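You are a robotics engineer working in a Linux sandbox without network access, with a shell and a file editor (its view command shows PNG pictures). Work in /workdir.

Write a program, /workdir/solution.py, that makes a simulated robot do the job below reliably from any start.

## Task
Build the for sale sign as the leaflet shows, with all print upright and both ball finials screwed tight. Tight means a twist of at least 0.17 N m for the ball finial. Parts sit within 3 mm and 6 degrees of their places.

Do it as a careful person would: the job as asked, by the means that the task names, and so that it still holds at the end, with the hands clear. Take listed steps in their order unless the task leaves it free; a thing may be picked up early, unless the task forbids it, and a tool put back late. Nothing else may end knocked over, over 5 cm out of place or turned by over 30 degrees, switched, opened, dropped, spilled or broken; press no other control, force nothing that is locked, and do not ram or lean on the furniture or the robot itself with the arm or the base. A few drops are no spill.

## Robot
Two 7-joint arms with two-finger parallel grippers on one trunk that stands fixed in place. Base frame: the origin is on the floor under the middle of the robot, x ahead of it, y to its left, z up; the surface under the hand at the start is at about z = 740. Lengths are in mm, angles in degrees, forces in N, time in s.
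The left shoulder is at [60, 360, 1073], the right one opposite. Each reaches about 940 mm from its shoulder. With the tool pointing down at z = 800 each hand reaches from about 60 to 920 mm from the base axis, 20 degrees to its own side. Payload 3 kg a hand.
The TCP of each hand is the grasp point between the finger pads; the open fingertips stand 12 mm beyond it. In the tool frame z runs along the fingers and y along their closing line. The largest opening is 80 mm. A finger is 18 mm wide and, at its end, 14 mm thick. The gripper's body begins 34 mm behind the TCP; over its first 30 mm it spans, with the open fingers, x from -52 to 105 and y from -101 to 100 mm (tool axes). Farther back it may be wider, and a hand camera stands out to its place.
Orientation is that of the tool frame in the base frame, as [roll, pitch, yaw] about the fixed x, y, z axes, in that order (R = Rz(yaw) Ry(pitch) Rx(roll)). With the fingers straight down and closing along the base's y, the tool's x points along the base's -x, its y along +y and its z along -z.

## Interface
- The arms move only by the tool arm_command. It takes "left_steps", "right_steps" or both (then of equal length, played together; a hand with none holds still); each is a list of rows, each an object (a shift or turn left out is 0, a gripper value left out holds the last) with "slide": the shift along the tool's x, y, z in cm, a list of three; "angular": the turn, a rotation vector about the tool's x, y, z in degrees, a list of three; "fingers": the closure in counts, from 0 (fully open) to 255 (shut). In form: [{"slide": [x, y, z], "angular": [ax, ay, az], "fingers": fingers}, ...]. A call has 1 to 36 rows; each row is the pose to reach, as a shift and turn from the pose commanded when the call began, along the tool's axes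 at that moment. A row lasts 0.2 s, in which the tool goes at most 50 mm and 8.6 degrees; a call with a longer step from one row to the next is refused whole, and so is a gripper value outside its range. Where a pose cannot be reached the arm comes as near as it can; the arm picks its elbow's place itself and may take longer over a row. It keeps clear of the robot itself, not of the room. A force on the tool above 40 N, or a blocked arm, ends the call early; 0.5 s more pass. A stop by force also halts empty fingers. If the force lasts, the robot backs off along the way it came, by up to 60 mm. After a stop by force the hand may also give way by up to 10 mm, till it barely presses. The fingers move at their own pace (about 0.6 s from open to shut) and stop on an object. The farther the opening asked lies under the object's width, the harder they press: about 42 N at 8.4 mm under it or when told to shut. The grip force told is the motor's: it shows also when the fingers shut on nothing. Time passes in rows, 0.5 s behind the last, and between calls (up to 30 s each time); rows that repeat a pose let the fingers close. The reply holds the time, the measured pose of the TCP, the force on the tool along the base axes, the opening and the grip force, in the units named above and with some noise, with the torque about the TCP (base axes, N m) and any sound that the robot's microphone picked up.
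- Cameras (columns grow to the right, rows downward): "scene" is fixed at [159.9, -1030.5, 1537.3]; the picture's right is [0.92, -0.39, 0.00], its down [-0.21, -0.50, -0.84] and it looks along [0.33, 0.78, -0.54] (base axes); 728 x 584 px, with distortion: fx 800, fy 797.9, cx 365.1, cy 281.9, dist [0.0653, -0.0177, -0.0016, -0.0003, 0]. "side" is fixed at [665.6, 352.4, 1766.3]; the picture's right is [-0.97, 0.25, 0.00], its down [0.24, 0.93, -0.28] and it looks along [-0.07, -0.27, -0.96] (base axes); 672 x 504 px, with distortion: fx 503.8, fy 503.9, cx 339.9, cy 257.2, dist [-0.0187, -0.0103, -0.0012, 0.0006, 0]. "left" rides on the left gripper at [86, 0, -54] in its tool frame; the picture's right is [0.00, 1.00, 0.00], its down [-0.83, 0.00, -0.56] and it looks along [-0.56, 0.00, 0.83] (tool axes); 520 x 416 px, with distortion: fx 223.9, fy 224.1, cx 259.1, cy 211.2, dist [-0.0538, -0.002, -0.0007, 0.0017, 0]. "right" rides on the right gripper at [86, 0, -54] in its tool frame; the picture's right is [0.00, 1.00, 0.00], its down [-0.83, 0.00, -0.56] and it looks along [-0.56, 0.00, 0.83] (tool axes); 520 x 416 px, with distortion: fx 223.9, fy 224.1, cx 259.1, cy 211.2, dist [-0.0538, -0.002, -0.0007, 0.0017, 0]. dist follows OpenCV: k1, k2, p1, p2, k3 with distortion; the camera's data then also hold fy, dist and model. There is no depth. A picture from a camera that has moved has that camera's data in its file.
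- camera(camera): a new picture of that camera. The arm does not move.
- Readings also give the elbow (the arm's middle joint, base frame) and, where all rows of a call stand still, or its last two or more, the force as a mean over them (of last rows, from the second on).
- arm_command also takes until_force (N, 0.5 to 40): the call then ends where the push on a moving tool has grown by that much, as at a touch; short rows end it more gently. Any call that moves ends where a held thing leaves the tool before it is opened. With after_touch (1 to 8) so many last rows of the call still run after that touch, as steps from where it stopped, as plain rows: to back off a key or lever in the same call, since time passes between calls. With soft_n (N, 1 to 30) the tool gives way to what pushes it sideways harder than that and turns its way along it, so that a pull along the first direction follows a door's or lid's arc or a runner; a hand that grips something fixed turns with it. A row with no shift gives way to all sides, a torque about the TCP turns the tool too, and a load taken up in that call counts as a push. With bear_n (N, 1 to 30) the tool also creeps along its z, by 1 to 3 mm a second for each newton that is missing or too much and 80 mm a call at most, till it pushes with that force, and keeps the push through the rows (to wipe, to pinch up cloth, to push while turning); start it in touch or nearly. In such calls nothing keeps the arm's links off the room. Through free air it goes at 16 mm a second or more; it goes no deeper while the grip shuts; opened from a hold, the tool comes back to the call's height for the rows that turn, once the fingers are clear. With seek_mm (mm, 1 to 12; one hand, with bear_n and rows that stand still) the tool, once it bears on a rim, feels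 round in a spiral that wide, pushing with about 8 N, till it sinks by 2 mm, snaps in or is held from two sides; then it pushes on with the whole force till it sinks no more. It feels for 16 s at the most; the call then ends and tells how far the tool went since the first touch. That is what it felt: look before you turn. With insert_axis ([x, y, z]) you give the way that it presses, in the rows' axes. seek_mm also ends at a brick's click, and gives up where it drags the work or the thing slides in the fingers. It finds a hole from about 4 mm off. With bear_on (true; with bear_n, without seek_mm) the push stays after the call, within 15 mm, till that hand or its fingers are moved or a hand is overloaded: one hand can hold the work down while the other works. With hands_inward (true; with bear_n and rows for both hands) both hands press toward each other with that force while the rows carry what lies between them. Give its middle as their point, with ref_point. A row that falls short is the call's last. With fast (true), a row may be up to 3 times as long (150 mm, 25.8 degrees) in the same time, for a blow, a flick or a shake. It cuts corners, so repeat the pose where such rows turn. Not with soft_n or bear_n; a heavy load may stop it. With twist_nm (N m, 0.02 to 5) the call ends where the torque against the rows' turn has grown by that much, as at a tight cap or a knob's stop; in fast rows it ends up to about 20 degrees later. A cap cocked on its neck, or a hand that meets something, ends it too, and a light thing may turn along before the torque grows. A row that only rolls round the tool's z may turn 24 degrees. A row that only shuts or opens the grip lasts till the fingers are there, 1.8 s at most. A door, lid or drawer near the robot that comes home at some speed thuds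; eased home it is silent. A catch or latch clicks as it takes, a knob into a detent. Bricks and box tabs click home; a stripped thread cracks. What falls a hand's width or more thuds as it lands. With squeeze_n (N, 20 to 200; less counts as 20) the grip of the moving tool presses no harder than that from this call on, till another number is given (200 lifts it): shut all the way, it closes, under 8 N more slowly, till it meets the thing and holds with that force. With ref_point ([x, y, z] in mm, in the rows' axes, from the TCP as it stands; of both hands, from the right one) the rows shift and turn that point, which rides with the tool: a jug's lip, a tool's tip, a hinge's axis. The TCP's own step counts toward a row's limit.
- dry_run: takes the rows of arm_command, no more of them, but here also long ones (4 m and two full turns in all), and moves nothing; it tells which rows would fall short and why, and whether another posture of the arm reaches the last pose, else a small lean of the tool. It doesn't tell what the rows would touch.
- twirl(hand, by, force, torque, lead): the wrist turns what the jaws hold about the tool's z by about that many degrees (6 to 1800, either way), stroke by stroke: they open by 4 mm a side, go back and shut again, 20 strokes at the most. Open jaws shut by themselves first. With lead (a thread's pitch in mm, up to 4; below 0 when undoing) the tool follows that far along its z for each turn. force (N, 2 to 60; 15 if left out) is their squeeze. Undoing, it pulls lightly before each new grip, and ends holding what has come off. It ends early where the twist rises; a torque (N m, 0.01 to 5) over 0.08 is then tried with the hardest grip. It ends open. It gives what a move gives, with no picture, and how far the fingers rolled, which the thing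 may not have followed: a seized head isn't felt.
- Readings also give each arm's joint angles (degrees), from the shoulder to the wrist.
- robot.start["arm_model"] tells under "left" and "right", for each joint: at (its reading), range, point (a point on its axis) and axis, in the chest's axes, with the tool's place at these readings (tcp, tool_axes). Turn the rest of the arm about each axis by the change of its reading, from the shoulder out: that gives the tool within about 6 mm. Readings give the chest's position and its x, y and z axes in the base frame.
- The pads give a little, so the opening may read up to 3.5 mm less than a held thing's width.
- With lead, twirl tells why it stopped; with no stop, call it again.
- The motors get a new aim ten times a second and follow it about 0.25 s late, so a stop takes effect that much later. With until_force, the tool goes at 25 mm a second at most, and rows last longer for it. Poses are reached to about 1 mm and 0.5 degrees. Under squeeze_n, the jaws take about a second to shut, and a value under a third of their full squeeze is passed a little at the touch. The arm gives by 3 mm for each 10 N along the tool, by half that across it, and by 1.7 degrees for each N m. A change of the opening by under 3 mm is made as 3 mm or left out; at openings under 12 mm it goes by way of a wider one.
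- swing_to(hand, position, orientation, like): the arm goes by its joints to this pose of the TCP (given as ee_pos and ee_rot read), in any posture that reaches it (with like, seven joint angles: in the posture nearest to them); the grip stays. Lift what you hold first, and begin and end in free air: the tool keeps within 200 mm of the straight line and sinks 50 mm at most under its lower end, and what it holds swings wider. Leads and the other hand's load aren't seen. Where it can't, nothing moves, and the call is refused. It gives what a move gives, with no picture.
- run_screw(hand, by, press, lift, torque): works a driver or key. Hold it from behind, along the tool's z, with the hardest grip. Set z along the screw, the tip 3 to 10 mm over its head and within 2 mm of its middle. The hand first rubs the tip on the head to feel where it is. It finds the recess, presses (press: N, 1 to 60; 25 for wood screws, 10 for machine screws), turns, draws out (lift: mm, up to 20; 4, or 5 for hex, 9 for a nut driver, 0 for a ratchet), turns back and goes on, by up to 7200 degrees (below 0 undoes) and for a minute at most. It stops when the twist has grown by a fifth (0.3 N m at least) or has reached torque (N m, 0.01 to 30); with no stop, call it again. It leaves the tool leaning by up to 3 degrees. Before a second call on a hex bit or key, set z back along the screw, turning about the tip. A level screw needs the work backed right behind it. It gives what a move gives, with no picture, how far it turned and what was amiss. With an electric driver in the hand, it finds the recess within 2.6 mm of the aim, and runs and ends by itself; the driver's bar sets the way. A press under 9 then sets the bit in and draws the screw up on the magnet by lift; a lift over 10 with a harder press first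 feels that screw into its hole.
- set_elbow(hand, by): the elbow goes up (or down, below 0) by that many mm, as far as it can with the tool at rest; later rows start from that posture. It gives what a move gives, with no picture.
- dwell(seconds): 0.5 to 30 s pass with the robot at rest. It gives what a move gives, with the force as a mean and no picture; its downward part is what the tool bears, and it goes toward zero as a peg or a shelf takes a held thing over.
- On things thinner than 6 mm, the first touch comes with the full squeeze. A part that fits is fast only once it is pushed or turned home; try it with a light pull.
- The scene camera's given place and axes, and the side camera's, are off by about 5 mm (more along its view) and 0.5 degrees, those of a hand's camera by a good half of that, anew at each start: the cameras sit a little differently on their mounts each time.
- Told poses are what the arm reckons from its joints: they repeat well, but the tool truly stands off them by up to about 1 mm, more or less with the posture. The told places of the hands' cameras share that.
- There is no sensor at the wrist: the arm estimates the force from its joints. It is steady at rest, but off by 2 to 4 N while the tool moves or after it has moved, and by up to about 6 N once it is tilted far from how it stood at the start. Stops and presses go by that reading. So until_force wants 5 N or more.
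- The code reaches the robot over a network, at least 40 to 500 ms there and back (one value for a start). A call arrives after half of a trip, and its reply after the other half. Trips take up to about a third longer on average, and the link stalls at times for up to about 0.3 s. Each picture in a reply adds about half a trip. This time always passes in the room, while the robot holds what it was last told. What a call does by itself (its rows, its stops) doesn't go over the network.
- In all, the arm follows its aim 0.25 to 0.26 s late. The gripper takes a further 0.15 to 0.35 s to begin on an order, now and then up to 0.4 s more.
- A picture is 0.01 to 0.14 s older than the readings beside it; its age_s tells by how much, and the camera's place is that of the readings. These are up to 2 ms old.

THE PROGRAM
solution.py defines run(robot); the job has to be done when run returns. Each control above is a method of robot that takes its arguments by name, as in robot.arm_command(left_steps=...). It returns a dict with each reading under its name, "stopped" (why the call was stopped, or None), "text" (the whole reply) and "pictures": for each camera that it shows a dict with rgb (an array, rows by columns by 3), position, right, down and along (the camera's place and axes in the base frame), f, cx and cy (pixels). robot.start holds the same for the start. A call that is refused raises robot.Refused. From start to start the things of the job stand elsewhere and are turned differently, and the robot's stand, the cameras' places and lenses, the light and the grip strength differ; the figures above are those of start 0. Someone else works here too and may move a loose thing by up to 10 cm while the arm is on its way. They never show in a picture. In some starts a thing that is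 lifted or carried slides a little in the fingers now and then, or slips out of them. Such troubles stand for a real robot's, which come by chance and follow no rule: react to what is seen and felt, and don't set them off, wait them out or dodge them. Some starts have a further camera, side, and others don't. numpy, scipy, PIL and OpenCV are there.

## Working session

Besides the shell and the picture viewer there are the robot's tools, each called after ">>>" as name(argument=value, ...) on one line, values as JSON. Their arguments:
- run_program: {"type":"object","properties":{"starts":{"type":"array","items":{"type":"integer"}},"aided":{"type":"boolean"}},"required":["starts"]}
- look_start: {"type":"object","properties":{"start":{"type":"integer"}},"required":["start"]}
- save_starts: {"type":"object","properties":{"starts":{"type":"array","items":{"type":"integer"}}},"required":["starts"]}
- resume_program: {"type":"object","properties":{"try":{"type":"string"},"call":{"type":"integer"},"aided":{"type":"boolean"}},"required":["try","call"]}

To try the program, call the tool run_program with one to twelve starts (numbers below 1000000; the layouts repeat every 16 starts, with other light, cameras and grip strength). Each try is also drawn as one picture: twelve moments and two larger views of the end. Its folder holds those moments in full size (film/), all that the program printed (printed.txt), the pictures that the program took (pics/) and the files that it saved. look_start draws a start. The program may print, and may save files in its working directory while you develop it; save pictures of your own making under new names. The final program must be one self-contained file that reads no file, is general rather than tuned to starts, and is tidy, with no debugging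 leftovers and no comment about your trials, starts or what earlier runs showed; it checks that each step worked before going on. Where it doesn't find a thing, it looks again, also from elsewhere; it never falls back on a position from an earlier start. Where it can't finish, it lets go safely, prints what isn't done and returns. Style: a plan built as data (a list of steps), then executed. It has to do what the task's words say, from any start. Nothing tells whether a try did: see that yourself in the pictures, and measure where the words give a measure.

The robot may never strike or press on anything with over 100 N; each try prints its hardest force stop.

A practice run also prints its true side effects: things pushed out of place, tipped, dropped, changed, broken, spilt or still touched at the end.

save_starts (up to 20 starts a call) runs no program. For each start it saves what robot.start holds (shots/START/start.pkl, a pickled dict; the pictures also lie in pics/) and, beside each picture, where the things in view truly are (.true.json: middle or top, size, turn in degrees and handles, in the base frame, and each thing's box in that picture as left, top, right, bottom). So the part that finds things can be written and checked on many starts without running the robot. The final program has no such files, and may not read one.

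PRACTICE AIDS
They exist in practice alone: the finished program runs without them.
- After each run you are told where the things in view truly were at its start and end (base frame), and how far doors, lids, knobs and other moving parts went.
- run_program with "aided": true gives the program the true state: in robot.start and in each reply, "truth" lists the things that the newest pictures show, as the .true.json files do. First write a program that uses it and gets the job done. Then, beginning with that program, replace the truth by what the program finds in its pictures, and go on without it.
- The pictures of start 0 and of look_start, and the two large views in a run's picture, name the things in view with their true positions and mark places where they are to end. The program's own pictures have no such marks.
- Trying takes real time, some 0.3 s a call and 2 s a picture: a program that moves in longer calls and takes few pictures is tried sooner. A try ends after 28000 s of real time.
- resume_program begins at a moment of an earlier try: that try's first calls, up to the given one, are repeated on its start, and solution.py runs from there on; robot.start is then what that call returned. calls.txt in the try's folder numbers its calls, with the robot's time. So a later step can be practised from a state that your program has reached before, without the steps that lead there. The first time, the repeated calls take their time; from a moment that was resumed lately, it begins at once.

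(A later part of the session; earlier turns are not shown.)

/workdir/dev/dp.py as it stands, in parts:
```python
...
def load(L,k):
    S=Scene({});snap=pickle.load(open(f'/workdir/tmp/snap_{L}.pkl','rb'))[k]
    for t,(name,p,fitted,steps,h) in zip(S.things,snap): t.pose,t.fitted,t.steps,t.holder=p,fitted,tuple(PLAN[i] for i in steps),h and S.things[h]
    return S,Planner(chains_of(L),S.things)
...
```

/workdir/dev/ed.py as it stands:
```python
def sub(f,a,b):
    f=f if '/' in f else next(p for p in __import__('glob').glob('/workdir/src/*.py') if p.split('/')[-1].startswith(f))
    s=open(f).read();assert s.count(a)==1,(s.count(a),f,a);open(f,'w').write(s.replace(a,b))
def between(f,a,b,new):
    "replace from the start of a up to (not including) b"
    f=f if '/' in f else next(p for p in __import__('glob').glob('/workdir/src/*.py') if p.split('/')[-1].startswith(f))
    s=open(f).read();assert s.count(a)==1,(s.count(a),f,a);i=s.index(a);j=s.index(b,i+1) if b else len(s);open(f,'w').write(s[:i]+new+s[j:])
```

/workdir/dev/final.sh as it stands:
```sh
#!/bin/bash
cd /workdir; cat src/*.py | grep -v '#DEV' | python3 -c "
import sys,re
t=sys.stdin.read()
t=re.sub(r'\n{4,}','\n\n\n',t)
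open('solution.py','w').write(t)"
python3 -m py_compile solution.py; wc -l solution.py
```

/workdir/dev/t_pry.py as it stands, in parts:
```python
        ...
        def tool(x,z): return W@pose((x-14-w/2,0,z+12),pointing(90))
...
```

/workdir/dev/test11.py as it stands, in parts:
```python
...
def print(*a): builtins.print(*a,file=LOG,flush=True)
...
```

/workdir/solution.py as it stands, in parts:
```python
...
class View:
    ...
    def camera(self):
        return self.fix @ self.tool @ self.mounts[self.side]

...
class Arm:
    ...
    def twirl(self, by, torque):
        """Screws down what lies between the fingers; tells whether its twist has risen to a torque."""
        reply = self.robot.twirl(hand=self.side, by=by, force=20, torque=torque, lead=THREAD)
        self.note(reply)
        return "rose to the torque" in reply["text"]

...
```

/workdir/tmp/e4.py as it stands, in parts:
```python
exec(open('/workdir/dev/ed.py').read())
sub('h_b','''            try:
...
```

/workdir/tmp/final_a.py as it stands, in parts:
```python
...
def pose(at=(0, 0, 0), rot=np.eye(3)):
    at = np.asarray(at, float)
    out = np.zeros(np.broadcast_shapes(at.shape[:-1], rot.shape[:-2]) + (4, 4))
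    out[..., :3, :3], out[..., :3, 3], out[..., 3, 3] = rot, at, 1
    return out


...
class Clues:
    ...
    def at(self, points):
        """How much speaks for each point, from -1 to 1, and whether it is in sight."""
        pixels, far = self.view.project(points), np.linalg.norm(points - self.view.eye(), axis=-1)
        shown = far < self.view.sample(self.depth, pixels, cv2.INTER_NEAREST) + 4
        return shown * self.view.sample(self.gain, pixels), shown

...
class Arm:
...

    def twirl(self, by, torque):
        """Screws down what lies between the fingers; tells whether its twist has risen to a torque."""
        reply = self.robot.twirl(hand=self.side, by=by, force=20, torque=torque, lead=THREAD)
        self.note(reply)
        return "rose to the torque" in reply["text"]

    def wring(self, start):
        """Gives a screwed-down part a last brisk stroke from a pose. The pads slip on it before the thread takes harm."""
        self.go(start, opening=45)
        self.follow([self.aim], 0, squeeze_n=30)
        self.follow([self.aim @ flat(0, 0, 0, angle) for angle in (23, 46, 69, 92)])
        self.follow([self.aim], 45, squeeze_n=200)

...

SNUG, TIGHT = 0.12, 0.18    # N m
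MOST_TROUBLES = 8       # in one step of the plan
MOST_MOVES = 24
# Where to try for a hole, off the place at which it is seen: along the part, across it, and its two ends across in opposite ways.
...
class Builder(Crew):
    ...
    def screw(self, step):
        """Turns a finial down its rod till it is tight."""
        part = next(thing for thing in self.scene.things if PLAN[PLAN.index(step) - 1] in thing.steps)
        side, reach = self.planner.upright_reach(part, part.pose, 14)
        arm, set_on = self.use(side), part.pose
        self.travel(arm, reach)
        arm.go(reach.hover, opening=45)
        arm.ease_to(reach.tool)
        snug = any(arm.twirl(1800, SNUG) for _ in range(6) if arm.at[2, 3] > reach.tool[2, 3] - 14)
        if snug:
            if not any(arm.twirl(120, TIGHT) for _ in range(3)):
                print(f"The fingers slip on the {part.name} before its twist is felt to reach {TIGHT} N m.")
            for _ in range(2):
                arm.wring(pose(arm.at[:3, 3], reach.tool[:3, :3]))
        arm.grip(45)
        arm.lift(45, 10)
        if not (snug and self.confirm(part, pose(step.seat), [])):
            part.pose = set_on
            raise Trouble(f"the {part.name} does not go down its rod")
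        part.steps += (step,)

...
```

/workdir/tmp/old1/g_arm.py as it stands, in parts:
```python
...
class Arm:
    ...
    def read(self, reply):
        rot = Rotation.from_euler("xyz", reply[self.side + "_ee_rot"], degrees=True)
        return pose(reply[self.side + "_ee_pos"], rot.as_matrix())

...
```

```bash
cd /workdir; grep -B5 -A12 -m1 'screwed' runs/055_start181/log.txt | cut -c1-200; for s in 178 181 182 186 188 189 190; do grep -m1 'screwed' -B1 runs/055_start$s/log.txt | head -1 | cut -c1-30; done; for f in runs/048_start108 runs/054_start16[17] runs/054_start1[67][45]; do echo $f $(grep -m1 -o 'g[0-9]* {.f.: 0}' $f/log.txt) $(grep -m1 'screwed' -B1 $f/log.txt | head -1 | cut -c1-30); done
```

```text
  #388 779s arm_c r n4 [683.0, -2.5, 969.2] F [-1.3, 0.0, 0.5] o 45.2  {'f': 45} 
  #389 782s arm_c r n2 [682.7, -2.7, 924.2] F [1.1, 0.5, 1.6] o 45.2  {'until_force': 14} 
  #390 847s twirl r n0 [683.2, -3.0, 920.4] F [-1.4, 1.9, 0.7] o 36.2  {'by': 1800, 'force': 20, 'torque': 0.12, 'lead': 1.25} fingers rolled: 1070.0 | strokes: 7
  #391 913s twirl r n0 [683.0, -2.9, 916.5] F [0.5, 1.9, 0.1] o 37.0  {'by': 1800, 'force': 20, 'torque': 0.12, 'lead': 1.25} fingers rolled: 890.0 | strokes: 6
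  #392 948s twirl r n0 [682.8, -2.5, 915.4] F [-0.9, 1.6, 0.4] o 36.0  {'by': 1800, 'force': 20, 'torque': 0.12, 'lead': 1.25} fingers rolled: 184.0 | strokes: 4 | stopped: the twist at the wrist rose
   screwed True [-0.2 -0.1 -9.1]
  #393 961s twirl r n0 [682.4, -3.7, 915.3] F [-0.1, 0.3, -1.1] o 36.0  {'by': 120, 'force': 20, 'torque': 0.18, 'lead': 1.25} fingers rolled: 2.0 | strokes: 2 | stopped: the twist at the wrist rose t
  #394 962s arm_c r n2 [682.2, -3.5, 915.3] F [0.0, 1.7, 0.2] o 45.0  {'f': 45} 
  #395 963s arm_c r n1 [682.4, -3.5, 915.3] F [-0.3, -0.2, 2.3] o 23.2 g30 {'squeeze_n': 30, 'f': 0} 
  #396 965s arm_c r n4 [683.0, -2.7, 915.2] F [-1.1, 1.8, 0.6] o 23.5 g30  
  #397 966s arm_c r n1 [683.0, -2.7, 915.2] F [-0.5, 0.9, 0.3] o 44.5  {'squeeze_n': 200, 'f': 45} 
  #398 969s arm_c r n12 [683.1, -2.3, 915.5] F [0.2, 0.8, 0.8] o 44.5  {'f': 45} 
  #399 971s arm_c r n1 [682.8, -2.2, 915.6] F [-3.5, -1.6, 2.2] o 23.5 g30 {'squeeze_n': 30, 'f': 0} 
  #400 972s arm_c r n4 [683.5, -2.9, 915.3] F [0.4, 1.5, -0.7] o 23.5 g30  
  #401 973s arm_c r n1 [682.8, -2.2, 915.1] F [0.7, 0.6, -0.7] o 44.5  {'squeeze_n': 200, 'f': 45} 
  #402 974s arm_c r n1 [682.9, -2.3, 915.1] F [0.7, 0.7, -0.7] o 44.5  {'f': 45} 
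  #403 976s arm_c r n5 [682.9, -2.3, 959.8] F [0.0, 1.7, 0.7] o 44.5   
   seated finial [ 0. -0. -0.] 0.0 s 0.0 0.0 near 0.0 0.0
  #345 1005s twirl r n0 [659.9
  #392 948s twirl r n0 [682.8,
  #360 925s twirl l n0 [691.5,
  #495 1275s twirl r n0 [632.9
  #344 874s twirl l n0 [606.8,
  #410 1041s twirl l n0 [705.5
  #348 919s twirl r n0 [720.5,
runs/048_start108 g44 {'f': 0} #458 1182s twirl l n0 [607.1
runs/054_start161 g41 {'f': 0} #493 1327s twirl r n0 [683.2
runs/054_start167 g35 {'f': 0} #427 1182s twirl r n0 [695.6
runs/054_start164 g43 {'f': 0} #342 908s twirl l n0 [511.8,
runs/054_start175 g36 {'f': 0} #302 768s twirl r n0 [739.1,
```

```bash
cd /workdir; cat > dev/t_tw.py <<'E'
import numpy as np
def run(robot):
    st=robot.start;side=min(('left','right'),key=lambda s:st[s+'_ee_pos'][2])
    def yaw():
        r=robot.camera(camera=side);return [t['yaw'] for t in r['truth'] if 'finial' in t['name'] and t['centre'][2]>900][0]
    def cmd(rows,**k):
        r=robot.arm_command(**{side+'_steps':rows},**k)
        for l in r['text'].split('\n'):
            if 'sound' in l or 'crack' in l: print('   ',l)
        return r
    y0=yaw();over=lambda:(y0-yaw()+180)%360-180
    def stroke(step,total,sq,**k):
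        g=cmd([{'fingers':255}],squeeze_n=sq)[side+'_gripper_force'];n=round(abs(total/step))
        cmd([{'angular':[0,0,step*i]} for i in range(1,n+1)],**k)
        cmd([{'fingers':130}],squeeze_n=200);cmd([{'angular':[0,0,-step*n*i/5]} for i in range(1,6)])
        return over()
    def back():
        for _ in range(3):
            o=over()
            if o<-12: break
            stroke(-4,o+20,200)
        return over()
    print(st['text'][-200:])
    for rep in range(2):
        out=[back()]
        for tq in (0.04,0.08,0.12,0.16,0.2,0.25,0.3,0.35):
            r=robot.twirl(hand=side,by=100,force=20 if tq>0.08 else 10,torque=tq);out.append((tq,'rose' in r['text'],over()))
        print('twirl',out)
    print('slow',back(),[(sq,stroke(3,60,sq),stroke(3,60,sq)) for sq in (20,25,30,35,200)])
    for step,k in ((3,{}),(8,{}),(23,{}),(25,{'fast':True})):
        print(step,back(),[stroke(step,92,20,**k) for _ in range(5)])
    print('brisk',back(),[(sq,stroke(23,92,sq),stroke(23,92,sq)) for sq in (20,25,30)])
E
cp dev/t_tw.py solution.py
```

```text
(no output)
```

>>> resume_program(try="054_start164", call=342, aided=true)

```text
start 164: the program ran to its end; ended at 1542 s after 289 calls; force stops 0; side effects: none; picture: runs/058_start164/film.png
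truly, at the start (base frame, mm): sign base middle [578.0, -13.0, 827.0], turned -171.0 degrees; phone strip middle [766.0, 286.0, 762.0], turned -88.0 degrees; for sale panel middle [826.0, 288.0, 792.0], turned -88.0 degrees; open house plate middle [707.0, 284.0, 765.0], turned -88.0 degrees; green feature tile middle [649.0, 222.0, 769.0], turned -88.0 degrees; teal feature tile middle [644.0, 342.0, 769.0], turned -88.0 degrees; orange feature tile middle [647.0, 282.0, 769.0], turned -88.0 degrees; grooved post middle [771.0, -180.0, 816.0], turned -78.0 degrees; grooved post middle [797.0, -297.0, 816.0], turned -78.0 degrees; top rail middle [560.0, -241.0, 747.0], turned -76.0 degrees; card holder middle [870.0, 32.0, 757.0], turned -118.0 degrees; business card pack middle [574.0, -461.0, 765.0], turned 82.0 degrees; desk pen middle [784.0, -238.0, 806.0], turned -78.0 degrees; ball finial middle [848.0, -424.0, 752.0], turned -137.0 degrees; ball finial middle [652.0, -249.0, 752.0], turned 37.0 degrees; post holder middle [784.0, -239.0, 754.0], turned -78.0 degrees
truly, at the end (base frame, mm): sign base middle [576.0, -14.0, 827.0], turned -157.0 degrees; phone strip middle [591.0, -51.0, 780.0], turned 23.0 degrees; for sale panel middle [592.0, -51.0, 842.0], turned -157.0 degrees; open house plate middle [706.0, 284.0, 765.0], turned -88.0 degrees; green feature tile middle [649.0, 222.0, 769.0], turned -88.0 degrees; teal feature tile middle [644.0, 342.0, 769.0], turned -88.0 degrees; orange feature tile middle [646.0, 282.0, 769.0], turned -88.0 degrees; grooved post middle [511.0, -86.0, 822.0], turned 23.0 degrees; grooved post middle [673.0, -17.0, 822.0], turned -157.0 degrees; top rail middle [592.0, -52.0, 896.0], turned 23.0 degrees;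 card holder middle [870.0, 32.0, 757.0], turned -118.0 degrees; business card pack middle [574.0, -461.0, 765.0], turned 82.0 degrees; desk pen middle [784.0, -239.0, 806.0], turned -78.0 degrees; ball finial middle [848.0, -424.0, 752.0], turned -137.0 degrees; ball finial middle [511.0, -85.0, 922.0], turned -18.0 degrees; post holder middle [784.0, -239.0, 754.0], turned -78.0 degrees
1379.8]
chest position: [0.0, 0.0, 1072.9]
chest axes: [[1.0, 0.0, 0.0], [0.0, 1.0, 0.0], [0.0, 0.0, 1.0]]
fingers rolled: 364.0
strokes: 5
stopped: the twist at the wrist rose to the torque asked for
twirl [-20.0, (0.04, True, -11.0), (0.08, True, -10.0), (0.12, True, -10.0), (0.16, True, -4.0), (0.2, True, 1.0), (0.25, False, 1.0), (0.3, False, 2.0), (0.35, False, 2.0)]
twirl [-22.0, (0.04, True, -18.0), (0.08, True, -14.0), (0.12, True, 0.0), (0.16, True, 1.0), (0.2, True, 1.0), (0.25, False, 2.0), (0.3, False, 2.0), (0.35, False, 2.0)]
slow -22.0 [(20, 0.0, 1.0), (25, 2.0, 2.0), (30, 3.0, 3.0), (35, 5.0, 5.0), (200, 8.0, 8.0)]
3 -22.0 [-1.0, 1.0, 2.0, 2.0, 2.0]
8 -22.0 [2.0, 2.0, 2.0, 2.0, 2.0]
23 -22.0 [3.0, 3.0, 3.0, 3.0, 3.0]
25 -21.0 [4.0, 4.0, 4.0, 4.0, 4.0]
brisk -22.0 [(20, 5.0, 5.0), (25, 5.0, 5.0), (30, 5.0, 5.0)]
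```

```bash
cd /workdir; cp tmp/final_a.py solution.py
```

```text
(no output)
```

```bash
cd /workdir; python3 - <<'E'
t=open('dev/t_tw.py').read()
t=t[:t.index("    print(st['text'][-200:])")]+'''    print(st['text'][-100:],'g',cmd([{'fingers':255}])[side+'_gripper_force']);cmd([{'fingers':130}])
    def tw(f,tq,by=120):
        r=robot.twirl(hand=side,by=by,force=f,torque=tq);return 'rose' in r['text'],over()
    print('tight',[tw(20,0.18) for _ in range(4)])
    print('brisk',[stroke(23,92,30) for _ in range(3)])
    print('fast',[stroke(25,100,30,fast=True) for _ in range(3)])
    print('after',[tw(20,0.18) for _ in range(3)],[tw(60,0.18) for _ in range(3)])
    for rep in range(2):
        print('forces',back(),[(f,tw(f,3,100)[1]) for f in (3,6,10,14,20,60)])
        print('fast',[stroke(25,100,30,fast=True) for _ in range(4)])
    print('forces',back(),[(f,tw(f,3,100)[1]) for f in (10,20)])
    def shake(n):
        cmd([{'fingers':255}],squeeze_n=30);cmd([{'angular':[0,0,25*i]} for i in range(1,n+1)],fast=True)
        cmd([{'fingers':130}],squeeze_n=200);cmd([{'angular':[0,0,-25*n*i/5]} for i in range(1,6)]);return over()
    print('short',[shake(1) for _ in range(3)],[shake(2) for _ in range(3)],[shake(4) for _ in range(2)])
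'''
open('dev/t_tw2.py','w').write(t)
E
cp dev/t_tw2.py solution.py
```

```text
(no output)
```

>>> resume_program(try="057_start192", call=341, aided=true)

```text
start 192: the program ran to its end; ended at 1602 s after 218 calls; force stops 0; side effects: none; picture: runs/059_start192/film.png
truly, at the start (base frame, mm): sign base middle [638.0, -2.0, 827.0], turned -90.0 degrees; phone strip middle [718.0, 334.0, 762.0], turned -91.0 degrees; for sale panel middle [778.0, 333.0, 792.0], turned -91.0 degrees; open house plate middle [658.0, 335.0, 765.0], turned -91.0 degrees; green feature tile middle [597.0, 276.0, 769.0], turned -91.0 degrees; teal feature tile middle [599.0, 396.0, 769.0], turned -91.0 degrees; orange feature tile middle [598.0, 336.0, 769.0], turned -91.0 degrees; grooved post middle [776.0, -229.0, 816.0], turned -94.0 degrees; grooved post middle [768.0, -348.0, 816.0], turned -94.0 degrees; top rail middle [509.0, 93.0, 747.0], turned -81.0 degrees; card holder middle [777.0, -77.0, 757.0], turned 16.0 degrees; business card pack middle [642.0, -411.0, 765.0], turned -8.0 degrees; desk pen middle [772.0, -288.0, 806.0], turned -94.0 degrees; ball finial middle [499.0, -233.0, 752.0], turned 46.0 degrees; ball finial middle [765.0, -173.0, 752.0], turned 178.0 degrees; post holder middle [772.0, -288.0, 754.0], turned -94.0 degrees
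truly, at the end (base frame, mm): sign base middle [639.0, -7.0, 827.0], turned -91.0 degrees; phone strip middle [678.0, -8.0, 780.0], turned -91.0 degrees; for sale panel middle [678.0, -8.0, 842.0], turned -91.0 degrees; open house plate middle [658.0, 335.0, 765.0], turned -91.0 degrees; green feature tile middle [597.0, 276.0, 769.0], turned -91.0 degrees; teal feature tile middle [599.0, 396.0, 769.0], turned -91.0 degrees; orange feature tile middle [598.0, 336.0, 769.0], turned -91.0 degrees; grooved post middle [677.0, -96.0, 822.0], turned 90.0 degrees; grooved post middle [679.0, 81.0, 822.0], turned -91.0 degrees; top rail middle [679.0, -8.0, 896.0], turned -91.0 degrees; card holder middle [400.0, 1.0, 757.0], turned -135.0 degrees; business card pack middle [642.0, -411.0, 765.0], turned -8.0 degrees; desk pen middle [772.0, -288.0, 806.0], turned -94.0 degrees; ball finial middle [677.0, -95.0, 922.0], turned -62.0 degrees; ball finial middle [765.0, -173.0, 752.0], turned 178.0 degrees; post holder middle [772.0, -288.0, 754.0], turned -94.0 degrees
 1.0]]
fingers rolled: 184.0
strokes: 4
stopped: the twist at the wrist rose to the torque asked for g 29.5
tight [(True, 5.0), (True, 5.0), (False, 6.0), (True, 6.0)]
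brisk [9.0, 10.0, 11.0]
fast [11.0, 11.0, 12.0]
after [(True, 12.0), (True, 12.0), (False, 12.0)] [(True, 12.0), (True, 12.0), (True, 12.0)]
forces 12.0 [(3, 12.0), (6, 12.0), (10, 12.0), (14, 12.0), (20, 12.0), (60, 14.0)]
fast [15.0, 15.0, 15.0, 15.0]
forces 15.0 [(3, 15.0), (6, 15.0), (10, 15.0), (14, 15.0), (20, 15.0), (60, 15.0)]
fast [15.0, 16.0, 16.0, 16.0]
forces 15.0 [(10, 15.0), (20, 15.0)]
short [15.0, 15.0, 15.0] [16.0, 16.0, 16.0] [16.0, 16.0]
```

```bash
cd /workdir; cp tmp/final_a.py solution.py
```

```text
(no output)
```

```bash
cd /workdir; cat > tmp/e5.py <<'E'
exec(open('/workdir/dev/ed.py').read())
sub('g_a','def twirl(self, by, torque):','def twirl(self, by, torque, squeeze):')
sub('g_a','force=20, torque=torque','force=squeeze, torque=torque')
sub('g_a','def wring(self, start):','def wring(self, start, squeeze):')
sub('g_a','0, squeeze_n=30)','0, squeeze_n=squeeze)')
sub('h_b','arm.twirl(1800, SNUG)','arm.twirl(1800, SNUG, LIGHT_SQUEEZE)')
sub('h_b','arm.twirl(120, TIGHT) for _ in range(3)','arm.twirl(120, TIGHT, FIRM_SQUEEZE) for _ in range(5)')
sub('h_b','arm.wring(pose(arm.at[:3, 3], reach.tool[:3, :3]))','arm.wring(pose(arm.at[:3, 3], reach.tool[:3, :3]), FIRM_SQUEEZE)')
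sub('h_b','SNUG, TIGHT = 0.12, 0.18    # N m\n','SNUG, TIGHT = 0.12, 0.18    # N m\nLIGHT_SQUEEZE, FIRM_SQUEEZE = 20, 30    # N\n')
E
python3 tmp/e5.py; dev/final.sh; python3 tmp/unused.py | head -3; diff tmp/final_a.py solution.py; cp solution.py tmp/final_b.py
cat > dev/ends.py <<'E'
# ends.py RUN... : the last hand-camera pictures that show the sign, side by side
import sys,glob,cv2,numpy as np
print(glob.glob(f'/workdir/runs/{sys.argv[1]}/pics/*')[-6:])
E
ls runs/057_start192/pics | tail -8
```

```text
2780 solution.py
unused def run 2773
long []
Counter({120: 82, 130: 18, 140: 1})
2027c2027
<     def twirl(self, by, torque):
---
>     def twirl(self, by, torque, squeeze):
2029c2029
<         reply = self.robot.twirl(hand=self.side, by=by, force=20, torque=torque, lead=THREAD)
---
>         reply = self.robot.twirl(hand=self.side, by=by, force=squeeze, torque=torque, lead=THREAD)
2033c2033
<     def wring(self, start):
---
>     def wring(self, start, squeeze):
2036c2036
<         self.follow([self.aim], 0, squeeze_n=30)
---
>         self.follow([self.aim], 0, squeeze_n=squeeze)
2325a2326
> LIGHT_SQUEEZE, FIRM_SQUEEZE = 20, 30    # N
2692c2693
<         snug = any(arm.twirl(1800, SNUG) for _ in range(6) if arm.at[2, 3] > reach.tool[2, 3] - 14)
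---
>         snug = any(arm.twirl(1800, SNUG, LIGHT_SQUEEZE) for _ in range(6) if arm.at[2, 3] > reach.tool[2, 3] - 14)
2694c2695
<             if not any(arm.twirl(120, TIGHT) for _ in range(3)):
---
>             if not any(arm.twirl(120, TIGHT, FIRM_SQUEEZE) for _ in range(5)):
2697c2698
<                 arm.wring(pose(arm.at[:3, 3], reach.tool[:3, :3]))
---
>                 arm.wring(pose(arm.at[:3, 3], reach.tool[:3, :3]), FIRM_SQUEEZE)
761_right.json
761_right.png
768_right.json
768_right.png
772_right.json
772_right.png
776_right.json
776_right.png
```

>>> run_program(starts=[208,209,210,211,212,213,214])

```text
start 208: the program ran to its end; ended at 2169 s after 853 calls; force stops 0; side effects: none; picture: runs/060_start208/film.png
truly, at the start (base frame, mm): sign base middle [638.0, -2.0, 827.0], turned -90.0 degrees; phone strip middle [718.0, 334.0, 762.0], turned -91.0 degrees; for sale panel middle [778.0, 333.0, 792.0], turned -91.0 degrees; open house plate middle [658.0, 335.0, 765.0], turned -91.0 degrees; green feature tile middle [597.0, 276.0, 769.0], turned -91.0 degrees; teal feature tile middle [599.0, 396.0, 769.0], turned -91.0 degrees; orange feature tile middle [598.0, 336.0, 769.0], turned -91.0 degrees; grooved post middle [776.0, -229.0, 816.0], turned -94.0 degrees; grooved post middle [768.0, -349.0, 816.0], turned -94.0 degrees; top rail middle [509.0, 93.0, 747.0], turned -81.0 degrees; card holder middle [777.0, -78.0, 757.0], turned 16.0 degrees; business card pack middle [642.0, -411.0, 765.0], turned -8.0 degrees; desk pen middle [772.0, -289.0, 806.0], turned -94.0 degrees; ball finial middle [499.0, -234.0, 752.0], turned 45.0 degrees; ball finial middle [765.0, -173.0, 752.0], turned 178.0 degrees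; slotted panel holder middle [688.0, 334.0, 750.0], turned -91.0 degrees
truly, at the end (base frame, mm): sign base middle [638.0, -2.0, 827.0], turned -90.0 degrees; phone strip middle [678.0, -2.0, 780.0], turned -90.0 degrees; for sale panel middle [678.0, -2.0, 842.0], turned -90.0 degrees; open house plate middle [678.0, -3.0, 913.0], turned -90.0 degrees; green feature tile middle [597.0, 125.0, 775.0], turned -90.0 degrees; teal feature tile middle [597.0, 76.0, 775.0], turned -90.0 degrees; orange feature tile middle [597.0, 26.0, 775.0], turned -89.0 degrees; grooved post middle [678.0, -90.0, 822.0], turned 91.0 degrees; grooved post middle [677.0, 86.0, 822.0], turned -89.0 degrees; top rail middle [678.0, -2.0, 896.0], turned -90.0 degrees; card holder middle [598.0, -61.0, 773.0], turned 90.0 degrees; business card pack middle [598.0, -60.0, 786.0], turned -90.0 degrees; desk pen middle [599.0, -141.0, 804.0], turned 179.0 degrees; ball finial middle [678.0, -90.0, 922.0], turned -57.0 degrees; ball finial middle [677.0, 86.0, 922.0], turned -133.0 degrees; fan blade middle [530.0, -538.0, 766.0], turned 90.0 degrees
Setback: the part has slipped out of the right hand.

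start 209: the program ran to its end; ended at 3137 s after 1178 calls; force stops 0; side effects: none; picture: runs/060_start209/film.png
truly, at the start (base frame, mm): sign base middle [735.0, -86.0, 827.0], turned -91.0 degrees; phone strip middle [812.0, 299.0, 762.0], turned -66.0 degrees; for sale panel middle [867.0, 323.0, 792.0], turned -66.0 degrees; open house plate middle [758.0, 274.0, 765.0], turned -66.0 degrees; green feature tile middle [728.0, 194.0, 769.0], turned -66.0 degrees; teal feature tile middle [678.0, 303.0, 769.0], turned -66.0 degrees; orange feature tile middle [703.0, 249.0, 769.0], turned -66.0 degrees; grooved post middle [811.0, -302.0, 816.0], turned -95.0 degrees; grooved post middle [799.0, -421.0, 816.0], turned -95.0 degrees; top rail middle [533.0, 148.0, 747.0], turned 89.0 degrees; card holder middle [618.0, -179.0, 757.0], turned -111.0 degrees; business card pack middle [448.0, -336.0, 765.0], turned 69.0 degrees; desk pen middle [805.0, -361.0, 806.0], turned -95.0 degrees; ball finial middle [835.0, -120.0, 752.0], turned 100.0 degrees; ball finial middle [496.0, -255.0, 752.0], turned -146.0 degrees; slotted panel holder middle [785.0, 286.0, 750.0], turned -66.0 degrees
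truly, at the end (base frame, mm): sign base middle [641.0, -144.0, 827.0], turned -91.0 degrees; phone strip middle [681.0, -144.0, 780.0], turned -90.0 degrees; for sale panel middle [681.0, -144.0, 842.0], turned -91.0 degrees; open house plate middle [682.0, -144.0, 913.0], turned -91.0 degrees; green feature tile middle [603.0, -15.0, 775.0], turned -91.0 degrees; teal feature tile middle [602.0, -66.0, 775.0], turned -91.0 degrees; orange feature tile middle [601.0, -116.0, 775.0], turned -91.0 degrees; grooved post middle [680.0, -232.0, 822.0], turned -90.0 degrees; grooved post middle [682.0, -56.0, 822.0], turned -91.0 degrees; top rail middle [682.0, -144.0, 896.0], turned 89.0 degrees; card holder middle [601.0, -201.0, 773.0], turned 89.0 degrees; business card pack middle [600.0, -202.0, 786.0], turned -91.0 degrees; desk pen middle [599.0, -281.0, 804.0], turned -90.0 degrees; ball finial middle [680.0, -232.0, 922.0], turned 166.0 degrees; ball finial middle [682.0, -56.0, 922.0], turned 27.0 degrees; fan blade middle [630.0, -588.0, 766.0], turned 90.0 degrees
Setback: the part has slipped out of the left hand.
Setback: the finial has not stayed where it was put.
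Setback: the finial has not stayed where it was put.
Setback: the finial has not stayed where it was put.
Setback: the part has slipped out of the left hand.

start 210: the program ran to its end; ended at 1118 s after 437 calls; force stops 0; side effects: sg finial0 on the floor; picture: runs/060_start210/film.png
truly, at the start (base frame, mm): sign base middle [622.0, -79.0, 827.0], turned -91.0 degrees; phone strip middle [708.0, 208.0, 762.0], turned -97.0 degrees; for sale panel middle [767.0, 201.0, 792.0], turned -97.0 degrees; open house plate middle [648.0, 216.0, 765.0], turned -97.0 degrees; green feature tile middle [581.0, 164.0, 769.0], turned -97.0 degrees; teal feature tile middle [596.0, 283.0, 769.0], turned -97.0 degrees; orange feature tile middle [589.0, 223.0, 769.0], turned -97.0 degrees; grooved post middle [737.0, -291.0, 816.0], turned -82.0 degrees; grooved post middle [754.0, -410.0, 816.0], turned -82.0 degrees; top rail middle [450.0, -85.0, 747.0], turned -94.0 degrees; card holder middle [453.0, -296.0, 757.0], turned 108.0 degrees; business card pack middle [752.0, 5.0, 765.0], turned -132.0 degrees; desk pen middle [745.0, -350.0, 806.0], turned -82.0 degrees; ball finial middle [351.0, -347.0, 752.0], turned -130.0 degrees; ball finial middle [566.0, -443.0, 752.0], turned -134.0 degrees; slotted panel holder middle [678.0, 212.0, 750.0], turned -97.0 degrees
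truly, at the end (base frame, mm): sign base middle [622.0, -79.0, 827.0], turned -91.0 degrees; phone strip middle [661.0, -80.0, 780.0], turned -91.0 degrees; for sale panel middle [661.0, -79.0, 842.0], turned -91.0 degrees; open house plate middle [648.0, 216.0, 765.0], turned -97.0 degrees; green feature tile middle [581.0, 164.0, 769.0], turned -97.0 degrees; teal feature tile middle [596.0, 283.0, 769.0], turned -97.0 degrees; orange feature tile middle [589.0, 223.0, 769.0], turned -97.0 degrees; grooved post middle [663.0, 8.0, 822.0], turned 89.0 degrees; grooved post middle [660.0, -168.0, 822.0], turned 89.0 degrees; top rail middle [662.0, -80.0, 896.0], turned -91.0 degrees; card holder middle [453.0, -296.0, 757.0], turned 108.0 degrees; business card pack middle [752.0, 5.0, 765.0], turned -132.0 degrees; desk pen middle [746.0, -350.0, 806.0], turned -82.0 degrees; ball finial middle [586.0, 1189.0, 12.0], turned -9.0 degrees; ball finial middle [660.0, -168.0, 922.0], turned -62.0 degrees; fan blade middle [530.0, -638.0, 766.0], turned 90.0 degrees
Setback: the part has slipped out of the right hand.
Stopped: not found: finial. Not done: fit finial, screw finial, fit plate, fit orange tile, fit teal tile, fit green tile, fit holder, fit pack, fit pen.

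start 211: the program ran to its end; ended at 2160 s after 839 calls; force stops 0; side effects: none; picture: runs/060_start211/film.png
truly, at the start (base frame, mm): sign base middle [513.0, -30.0, 827.0], turned 118.0 degrees; phone strip middle [717.0, 278.0, 762.0], turned -104.0 degrees; for sale panel middle [775.0, 263.0, 792.0], turned -104.0 degrees; open house plate middle [659.0, 293.0, 765.0], turned -104.0 degrees; green feature tile middle [586.0, 250.0, 769.0], turned -104.0 degrees; teal feature tile middle [616.0, 366.0, 769.0], turned -104.0 degrees; orange feature tile middle [601.0, 308.0, 769.0], turned -104.0 degrees; grooved post middle [834.0, -263.0, 816.0], turned -113.0 degrees; grooved post middle [788.0, -374.0, 816.0], turned -113.0 degrees; top rail middle [775.0, -52.0, 747.0], turned 89.0 degrees; card holder middle [541.0, -323.0, 757.0], turned 68.0 degrees; business card pack middle [696.0, -12.0, 765.0], turned 108.0 degrees; desk pen middle [811.0, -318.0, 806.0], turned -113.0 degrees; ball finial middle [609.0, -375.0, 752.0], turned 114.0 degrees; ball finial middle [706.0, -257.0, 752.0], turned -55.0 degrees; slotted panel holder middle [688.0, 286.0, 750.0], turned -104.0 degrees
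truly, at the end (base frame, mm): sign base middle [513.0, -31.0, 827.0], turned 117.0 degrees; phone strip middle [477.0, -49.0, 780.0], turned -62.0 degrees; for sale panel middle [477.0, -50.0, 842.0], turned -62.0 degrees; open house plate middle [478.0, -49.0, 913.0], turned 117.0 degrees; green feature tile middle [607.0, -126.0, 775.0], turned -62.0 degrees; teal feature tile middle [584.0, -82.0, 775.0], turned -63.0 degrees; orange feature tile middle [561.0, -37.0, 775.0], turned 117.0 degrees; grooved post middle [518.0, -127.0, 822.0], turned -62.0 degrees; grooved post middle [436.0, 29.0, 822.0], turned -63.0 degrees; top rail middle [477.0, -49.0, 896.0], turned 117.0 degrees; card holder middle [522.0, 39.0, 773.0], turned -62.0 degrees; business card pack middle [522.0, 39.0, 786.0], turned -63.0 degrees; desk pen middle [485.0, 110.0, 804.0], turned 126.0 degrees; ball finial middle [437.0, 29.0, 922.0], turned -7.0 degrees; ball finial middle [518.0, -127.0, 922.0], turned 9.0 degrees; fan blade middle [530.0, -538.0, 766.0], turned 90.0 degrees
Setback: the pen does not sit in its seat.

start 212: the program ran to its end; ended at 2550 s after 1004 calls; force stops 0; side effects: none; picture: runs/060_start212/film.png
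truly, at the start (base frame, mm): sign base middle [578.0, -13.0, 827.0], turned -171.0 degrees; phone strip middle [766.0, 286.0, 762.0], turned -88.0 degrees; for sale panel middle [826.0, 288.0, 792.0], turned -88.0 degrees; open house plate middle [707.0, 284.0, 765.0], turned -88.0 degrees; green feature tile middle [649.0, 222.0, 769.0], turned -88.0 degrees; teal feature tile middle [644.0, 342.0, 769.0], turned -88.0 degrees; orange feature tile middle [647.0, 282.0, 769.0], turned -88.0 degrees; grooved post middle [771.0, -180.0, 816.0], turned -78.0 degrees; grooved post middle [797.0, -297.0, 816.0], turned -78.0 degrees; top rail middle [560.0, -241.0, 747.0], turned -76.0 degrees; card holder middle [870.0, 32.0, 757.0], turned -118.0 degrees; business card pack middle [574.0, -461.0, 765.0], turned 82.0 degrees; desk pen middle [784.0, -238.0, 806.0], turned -78.0 degrees; ball finial middle [848.0, -424.0, 752.0], turned -137.0 degrees; ball finial middle [652.0, -249.0, 752.0], turned 37.0 degrees; slotted panel holder middle [736.0, 285.0, 750.0], turned -88.0 degrees
truly, at the end (base frame, mm): sign base middle [577.0, -13.0, 827.0], turned -157.0 degrees; phone strip middle [592.0, -50.0, 780.0], turned 23.0 degrees; for sale panel middle [592.0, -51.0, 842.0], turned -157.0 degrees; open house plate middle [592.0, -50.0, 913.0], turned -157.0 degrees; green feature tile middle [678.0, 74.0, 775.0], turned 23.0 degrees; teal feature tile middle [632.0, 55.0, 775.0], turned -157.0 degrees; orange feature tile middle [586.0, 35.0, 775.0], turned -157.0 degrees; grooved post middle [511.0, -84.0, 822.0], turned -158.0 degrees; grooved post middle [673.0, -16.0, 822.0], turned 24.0 degrees; top rail middle [592.0, -50.0, 896.0], turned 23.0 degrees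; card holder middle [507.0, 1.0, 773.0], turned -157.0 degrees; business card pack middle [507.0, 1.0, 786.0], turned 23.0 degrees; desk pen middle [434.0, -30.0, 804.0], turned 43.0 degrees; ball finial middle [673.0, -15.0, 922.0], turned -142.0 degrees; ball finial middle [511.0, -84.0, 922.0], turned -20.0 degrees; fan blade middle [630.0, -588.0, 766.0], turned 90.0 degrees
Setback: the finial is caught.
Setback: the part has slipped out of the right hand.
Setback: the pen does not sit in its seat.

start 213: the program ran to its end; ended at 2109 s after 841 calls; force stops 0; side effects: none; picture: runs/060_start213/film.png
truly, at the start (base frame, mm): sign base middle [800.0, -96.0, 827.0], turned 68.0 degrees; phone strip middle [770.0, 214.0, 762.0], turned -80.0 degrees; for sale panel middle [830.0, 224.0, 792.0], turned -80.0 degrees; open house plate middle [711.0, 203.0, 765.0], turned -80.0 degrees; green feature tile middle [663.0, 133.0, 769.0], turned -80.0 degrees; teal feature tile middle [642.0, 251.0, 769.0], turned -80.0 degrees; orange feature tile middle [652.0, 192.0, 769.0], turned -80.0 degrees; grooved post middle [881.0, -329.0, 816.0], turned -83.0 degrees; grooved post middle [896.0, -448.0, 816.0], turned -83.0 degrees; top rail middle [520.0, -91.0, 747.0], turned 27.0 degrees; card holder middle [506.0, -288.0, 757.0], turned -117.0 degrees; business card pack middle [636.0, -378.0, 765.0], turned 159.0 degrees; desk pen middle [888.0, -388.0, 806.0], turned -83.0 degrees; ball finial middle [755.0, -322.0, 752.0], turned -91.0 degrees; ball finial middle [656.0, -454.0, 752.0], turned -109.0 degrees; slotted panel holder middle [741.0, 208.0, 750.0], turned -80.0 degrees
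truly, at the end (base frame, mm): sign base middle [710.0, -96.0, 827.0], turned 82.0 degrees; phone strip middle [671.0, -90.0, 780.0], turned -98.0 degrees; for sale panel middle [672.0, -90.0, 842.0], turned -98.0 degrees; open house plate middle [671.0, -90.0, 913.0], turned -99.0 degrees; green feature tile middle [731.0, -228.0, 775.0], turned -99.0 degrees; teal feature tile middle [738.0, -179.0, 775.0], turned -98.0 degrees; orange feature tile middle [746.0, -129.0, 775.0], turned 82.0 degrees; grooved post middle [684.0, -3.0, 822.0], turned 82.0 degrees; grooved post middle [658.0, -177.0, 822.0], turned 82.0 degrees; top rail middle [671.0, -89.0, 896.0], turned -98.0 degrees; card holder middle [758.0, -44.0, 773.0], turned -99.0 degrees; business card pack middle [759.0, -43.0, 786.0], turned 82.0 degrees; desk pen middle [770.0, 36.0, 804.0], turned -84.0 degrees; ball finial middle [658.0, -177.0, 922.0], turned -55.0 degrees; ball finial middle [684.0, -3.0, 922.0], turned -69.0 degrees; fan blade middle [630.0, -638.0, 766.0], turned 90.0 degrees

start 214: the program ran to its end; ended at 2393 s after 1016 calls; force stops 0; side effects: none; picture: runs/060_start214/film.png
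truly, at the start (base frame, mm): sign base middle [748.0, 37.0, 827.0], turned 65.0 degrees; phone strip middle [652.0, 358.0, 762.0], turned -89.0 degrees; for sale panel middle [712.0, 359.0, 792.0], turned -89.0 degrees; open house plate middle [592.0, 357.0, 765.0], turned -89.0 degrees; green feature tile middle [534.0, 296.0, 769.0], turned -89.0 degrees; teal feature tile middle [531.0, 416.0, 769.0], turned -89.0 degrees; orange feature tile middle [532.0, 356.0, 769.0], turned -89.0 degrees; grooved post middle [852.0, -179.0, 816.0], turned -91.0 degrees; grooved post middle [850.0, -299.0, 816.0], turned -91.0 degrees; top rail middle [499.0, 139.0, 747.0], turned -125.0 degrees; card holder middle [529.0, -175.0, 757.0], turned -8.0 degrees; business card pack middle [707.0, -311.0, 765.0], turned 105.0 degrees; desk pen middle [851.0, -239.0, 806.0], turned -91.0 degrees; ball finial middle [490.0, -110.0, 752.0], turned 50.0 degrees; ball finial middle [779.0, -338.0, 752.0], turned -112.0 degrees; slotted panel holder middle [622.0, 358.0, 750.0], turned -89.0 degrees
truly, at the end (base frame, mm): sign base middle [690.0, 36.0, 827.0], turned 65.0 degrees; phone strip middle [653.0, 52.0, 780.0], turned -114.0 degrees; for sale panel middle [654.0, 53.0, 842.0], turned 66.0 degrees; open house plate middle [653.0, 53.0, 913.0], turned -114.0 degrees; green feature tile middle [673.0, -97.0, 775.0], turned -115.0 degrees; teal feature tile middle [694.0, -52.0, 775.0], turned 65.0 degrees; orange feature tile middle [715.0, -5.0, 775.0], turned 65.0 degrees; grooved post middle [617.0, -27.0, 822.0], turned 66.0 degrees; grooved post middle [690.0, 133.0, 822.0], turned -115.0 degrees; top rail middle [653.0, 53.0, 896.0], turned -114.0 degrees;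 card holder middle [751.0, 72.0, 773.0], turned -114.0 degrees; business card pack middle [751.0, 72.0, 786.0], turned 65.0 degrees; desk pen middle [783.0, 145.0, 804.0], turned -20.0 degrees; ball finial middle [690.0, 133.0, 922.0], turned 99.0 degrees; ball finial middle [617.0, -27.0, 922.0], turned -157.0 degrees; fan blade middle [580.0, -488.0, 766.0], turned 90.0 degrees
Setback: the panel does not go in.
Setback: the rail is not where it was.
```

```bash
cd /workdir; awk '{printf "%s:%s:%s ", $1,$2,substr($4,1,3)} END{print ""}' runs/060_start210/calls.txt | tr ' ' '\n' | sed -n '290,375p' | tr '\n' ' '; echo; python3 - <<'E'
import glob,json
for f in sorted(glob.glob('runs/060_start210/pics/*.json'))[-110:-60]:
    j=json.load(open(f));print(f.split('/')[-1][:-5],[round(x) for x in j['position']],end=' | ')
print(list(j))
E
```

```text
290:598.1:arm 291:598.2:cam 292:598.4:cam 293:600.7:arm 294:605.1:swi 295:606.6:arm 296:609.3:swi 297:610.7:arm 298:613.1:arm 299:677.9:twi 300:738.0:twi 301:770.3:twi 302:782.1:twi 303:783.4:arm 304:785.4:arm 305:786.8:arm 306:788.0:arm 307:791.2:arm 308:792.9:arm 309:794.3:arm 310:795.3:arm 311:796.1:arm 312:797.7:arm 313:800.0:arm 314:801.2:arm 315:807.3:swi 316:808.5:arm 317:808.5:cam 318:809.8:arm 319:815.6:swi 320:816.8:arm 321:816.9:cam 322:818.2:arm 323:822.4:swi 324:823.6:arm 325:823.7:cam 326:831.7:arm 327:835.1:swi 328:839.2:swi 329:840.0:arm 330:840.1:cam 331:841.6:arm 332:848.6:arm 333:848.7:cam 334:850.2:arm 335:852.4:arm 336:854.4:arm 337:856.3:arm 338:857.9:arm 339:860.3:arm 340:866.4:swi 341:870.3:swi 342:871.5:arm 343:871.6:cam 344:871.8:cam 345:877.2:swi 346:878.9:arm 347:880.1:arm 348:883.5:arm 349:884.7:arm 350:885.9:arm 351:888.9:arm 352:890.5:arm 353:891.3:arm 354:894.0:swi 355:896.3:swi 356:898.7:swi 357:900.1:arm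 358:901.8:swi 359:901.9:cam 360:903.9:swi 361:904.0:cam 362:905.5:swi 363:905.6:cam 364:907.5:swi 365:907.5:cam 366:912.7:swi 367:912.8:cam 368:914.8:swi 369:914.9:cam 370:920.1:swi 371:921.3:arm 372:923.1:swi 373:923.2:cam 374:925.2:swi 375:925.3:cam 
034_left [826, 380, 1185] | 038_left [410, -23, 1062] | 043_left [731, 110, 1062] | 048_left [565, -290, 1063] | 054_right [410, -136, 1064] | 059_right [677, -290, 1064] | 065_right [511, 109, 1063] | 070_right [668, -421, 1162] | 074_right [668, -421, 995] | 089_left [660, 74, 1033] | 090_right [746, -168, 1113] | 092_left [660, 74, 1034] | 093_right [744, -168, 1107] | 099_left [660, 74, 1034] | 100_right [745, -167, 1094] | 106_left [660, 74, 1034] | 107_right [745, -166, 994] | 115_right [724, -204, 1162] | 118_right [725, -205, 995] | 132_left [834, 179, 1033] | 133_right [660, -78, 1113] | 135_left [834, 179, 1033] | 136_right [660, -78, 1106] | 142_left [834, 180, 1033] | 143_right [662, -78, 1093] | 149_left [834, 180, 1033] | 150_right [662, -78, 992] | 158_left [718, 281, 1201] | 161_left [718, 282, 938] | 174_right [682, -52, 1198] | 175_left [435, 42, 1273] | 194_left [807, 64, 976] | 195_right [659, -212, 979] | 197_left [807, 64, 976] | 198_right [659, -211, 972] | 203_left [807, 64, 976] | 204_right [658, -211, 960] | 210_left [807, 64, 976] | 211_right [658, -211, 936] | 219_left [778, 286, 1154] | 222_left [779, 287, 942] | 236_right [824, -242, 1064] | 237_left [663, 8, 1038] | 239_right [824, -242, 1064] | 240_left [663, 7, 1031] | 246_right [824, -242, 1064] | 247_left [664, 8, 1018] | 252_right [824, -242, 1064] | 253_left [663, 8, 981] | 260_left [457, 1, 1154] | ['position', 'right', 'down', 'along', 'f', 'cx', 'cy', 'fy', 'dist', 'model', 'age_s']
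```

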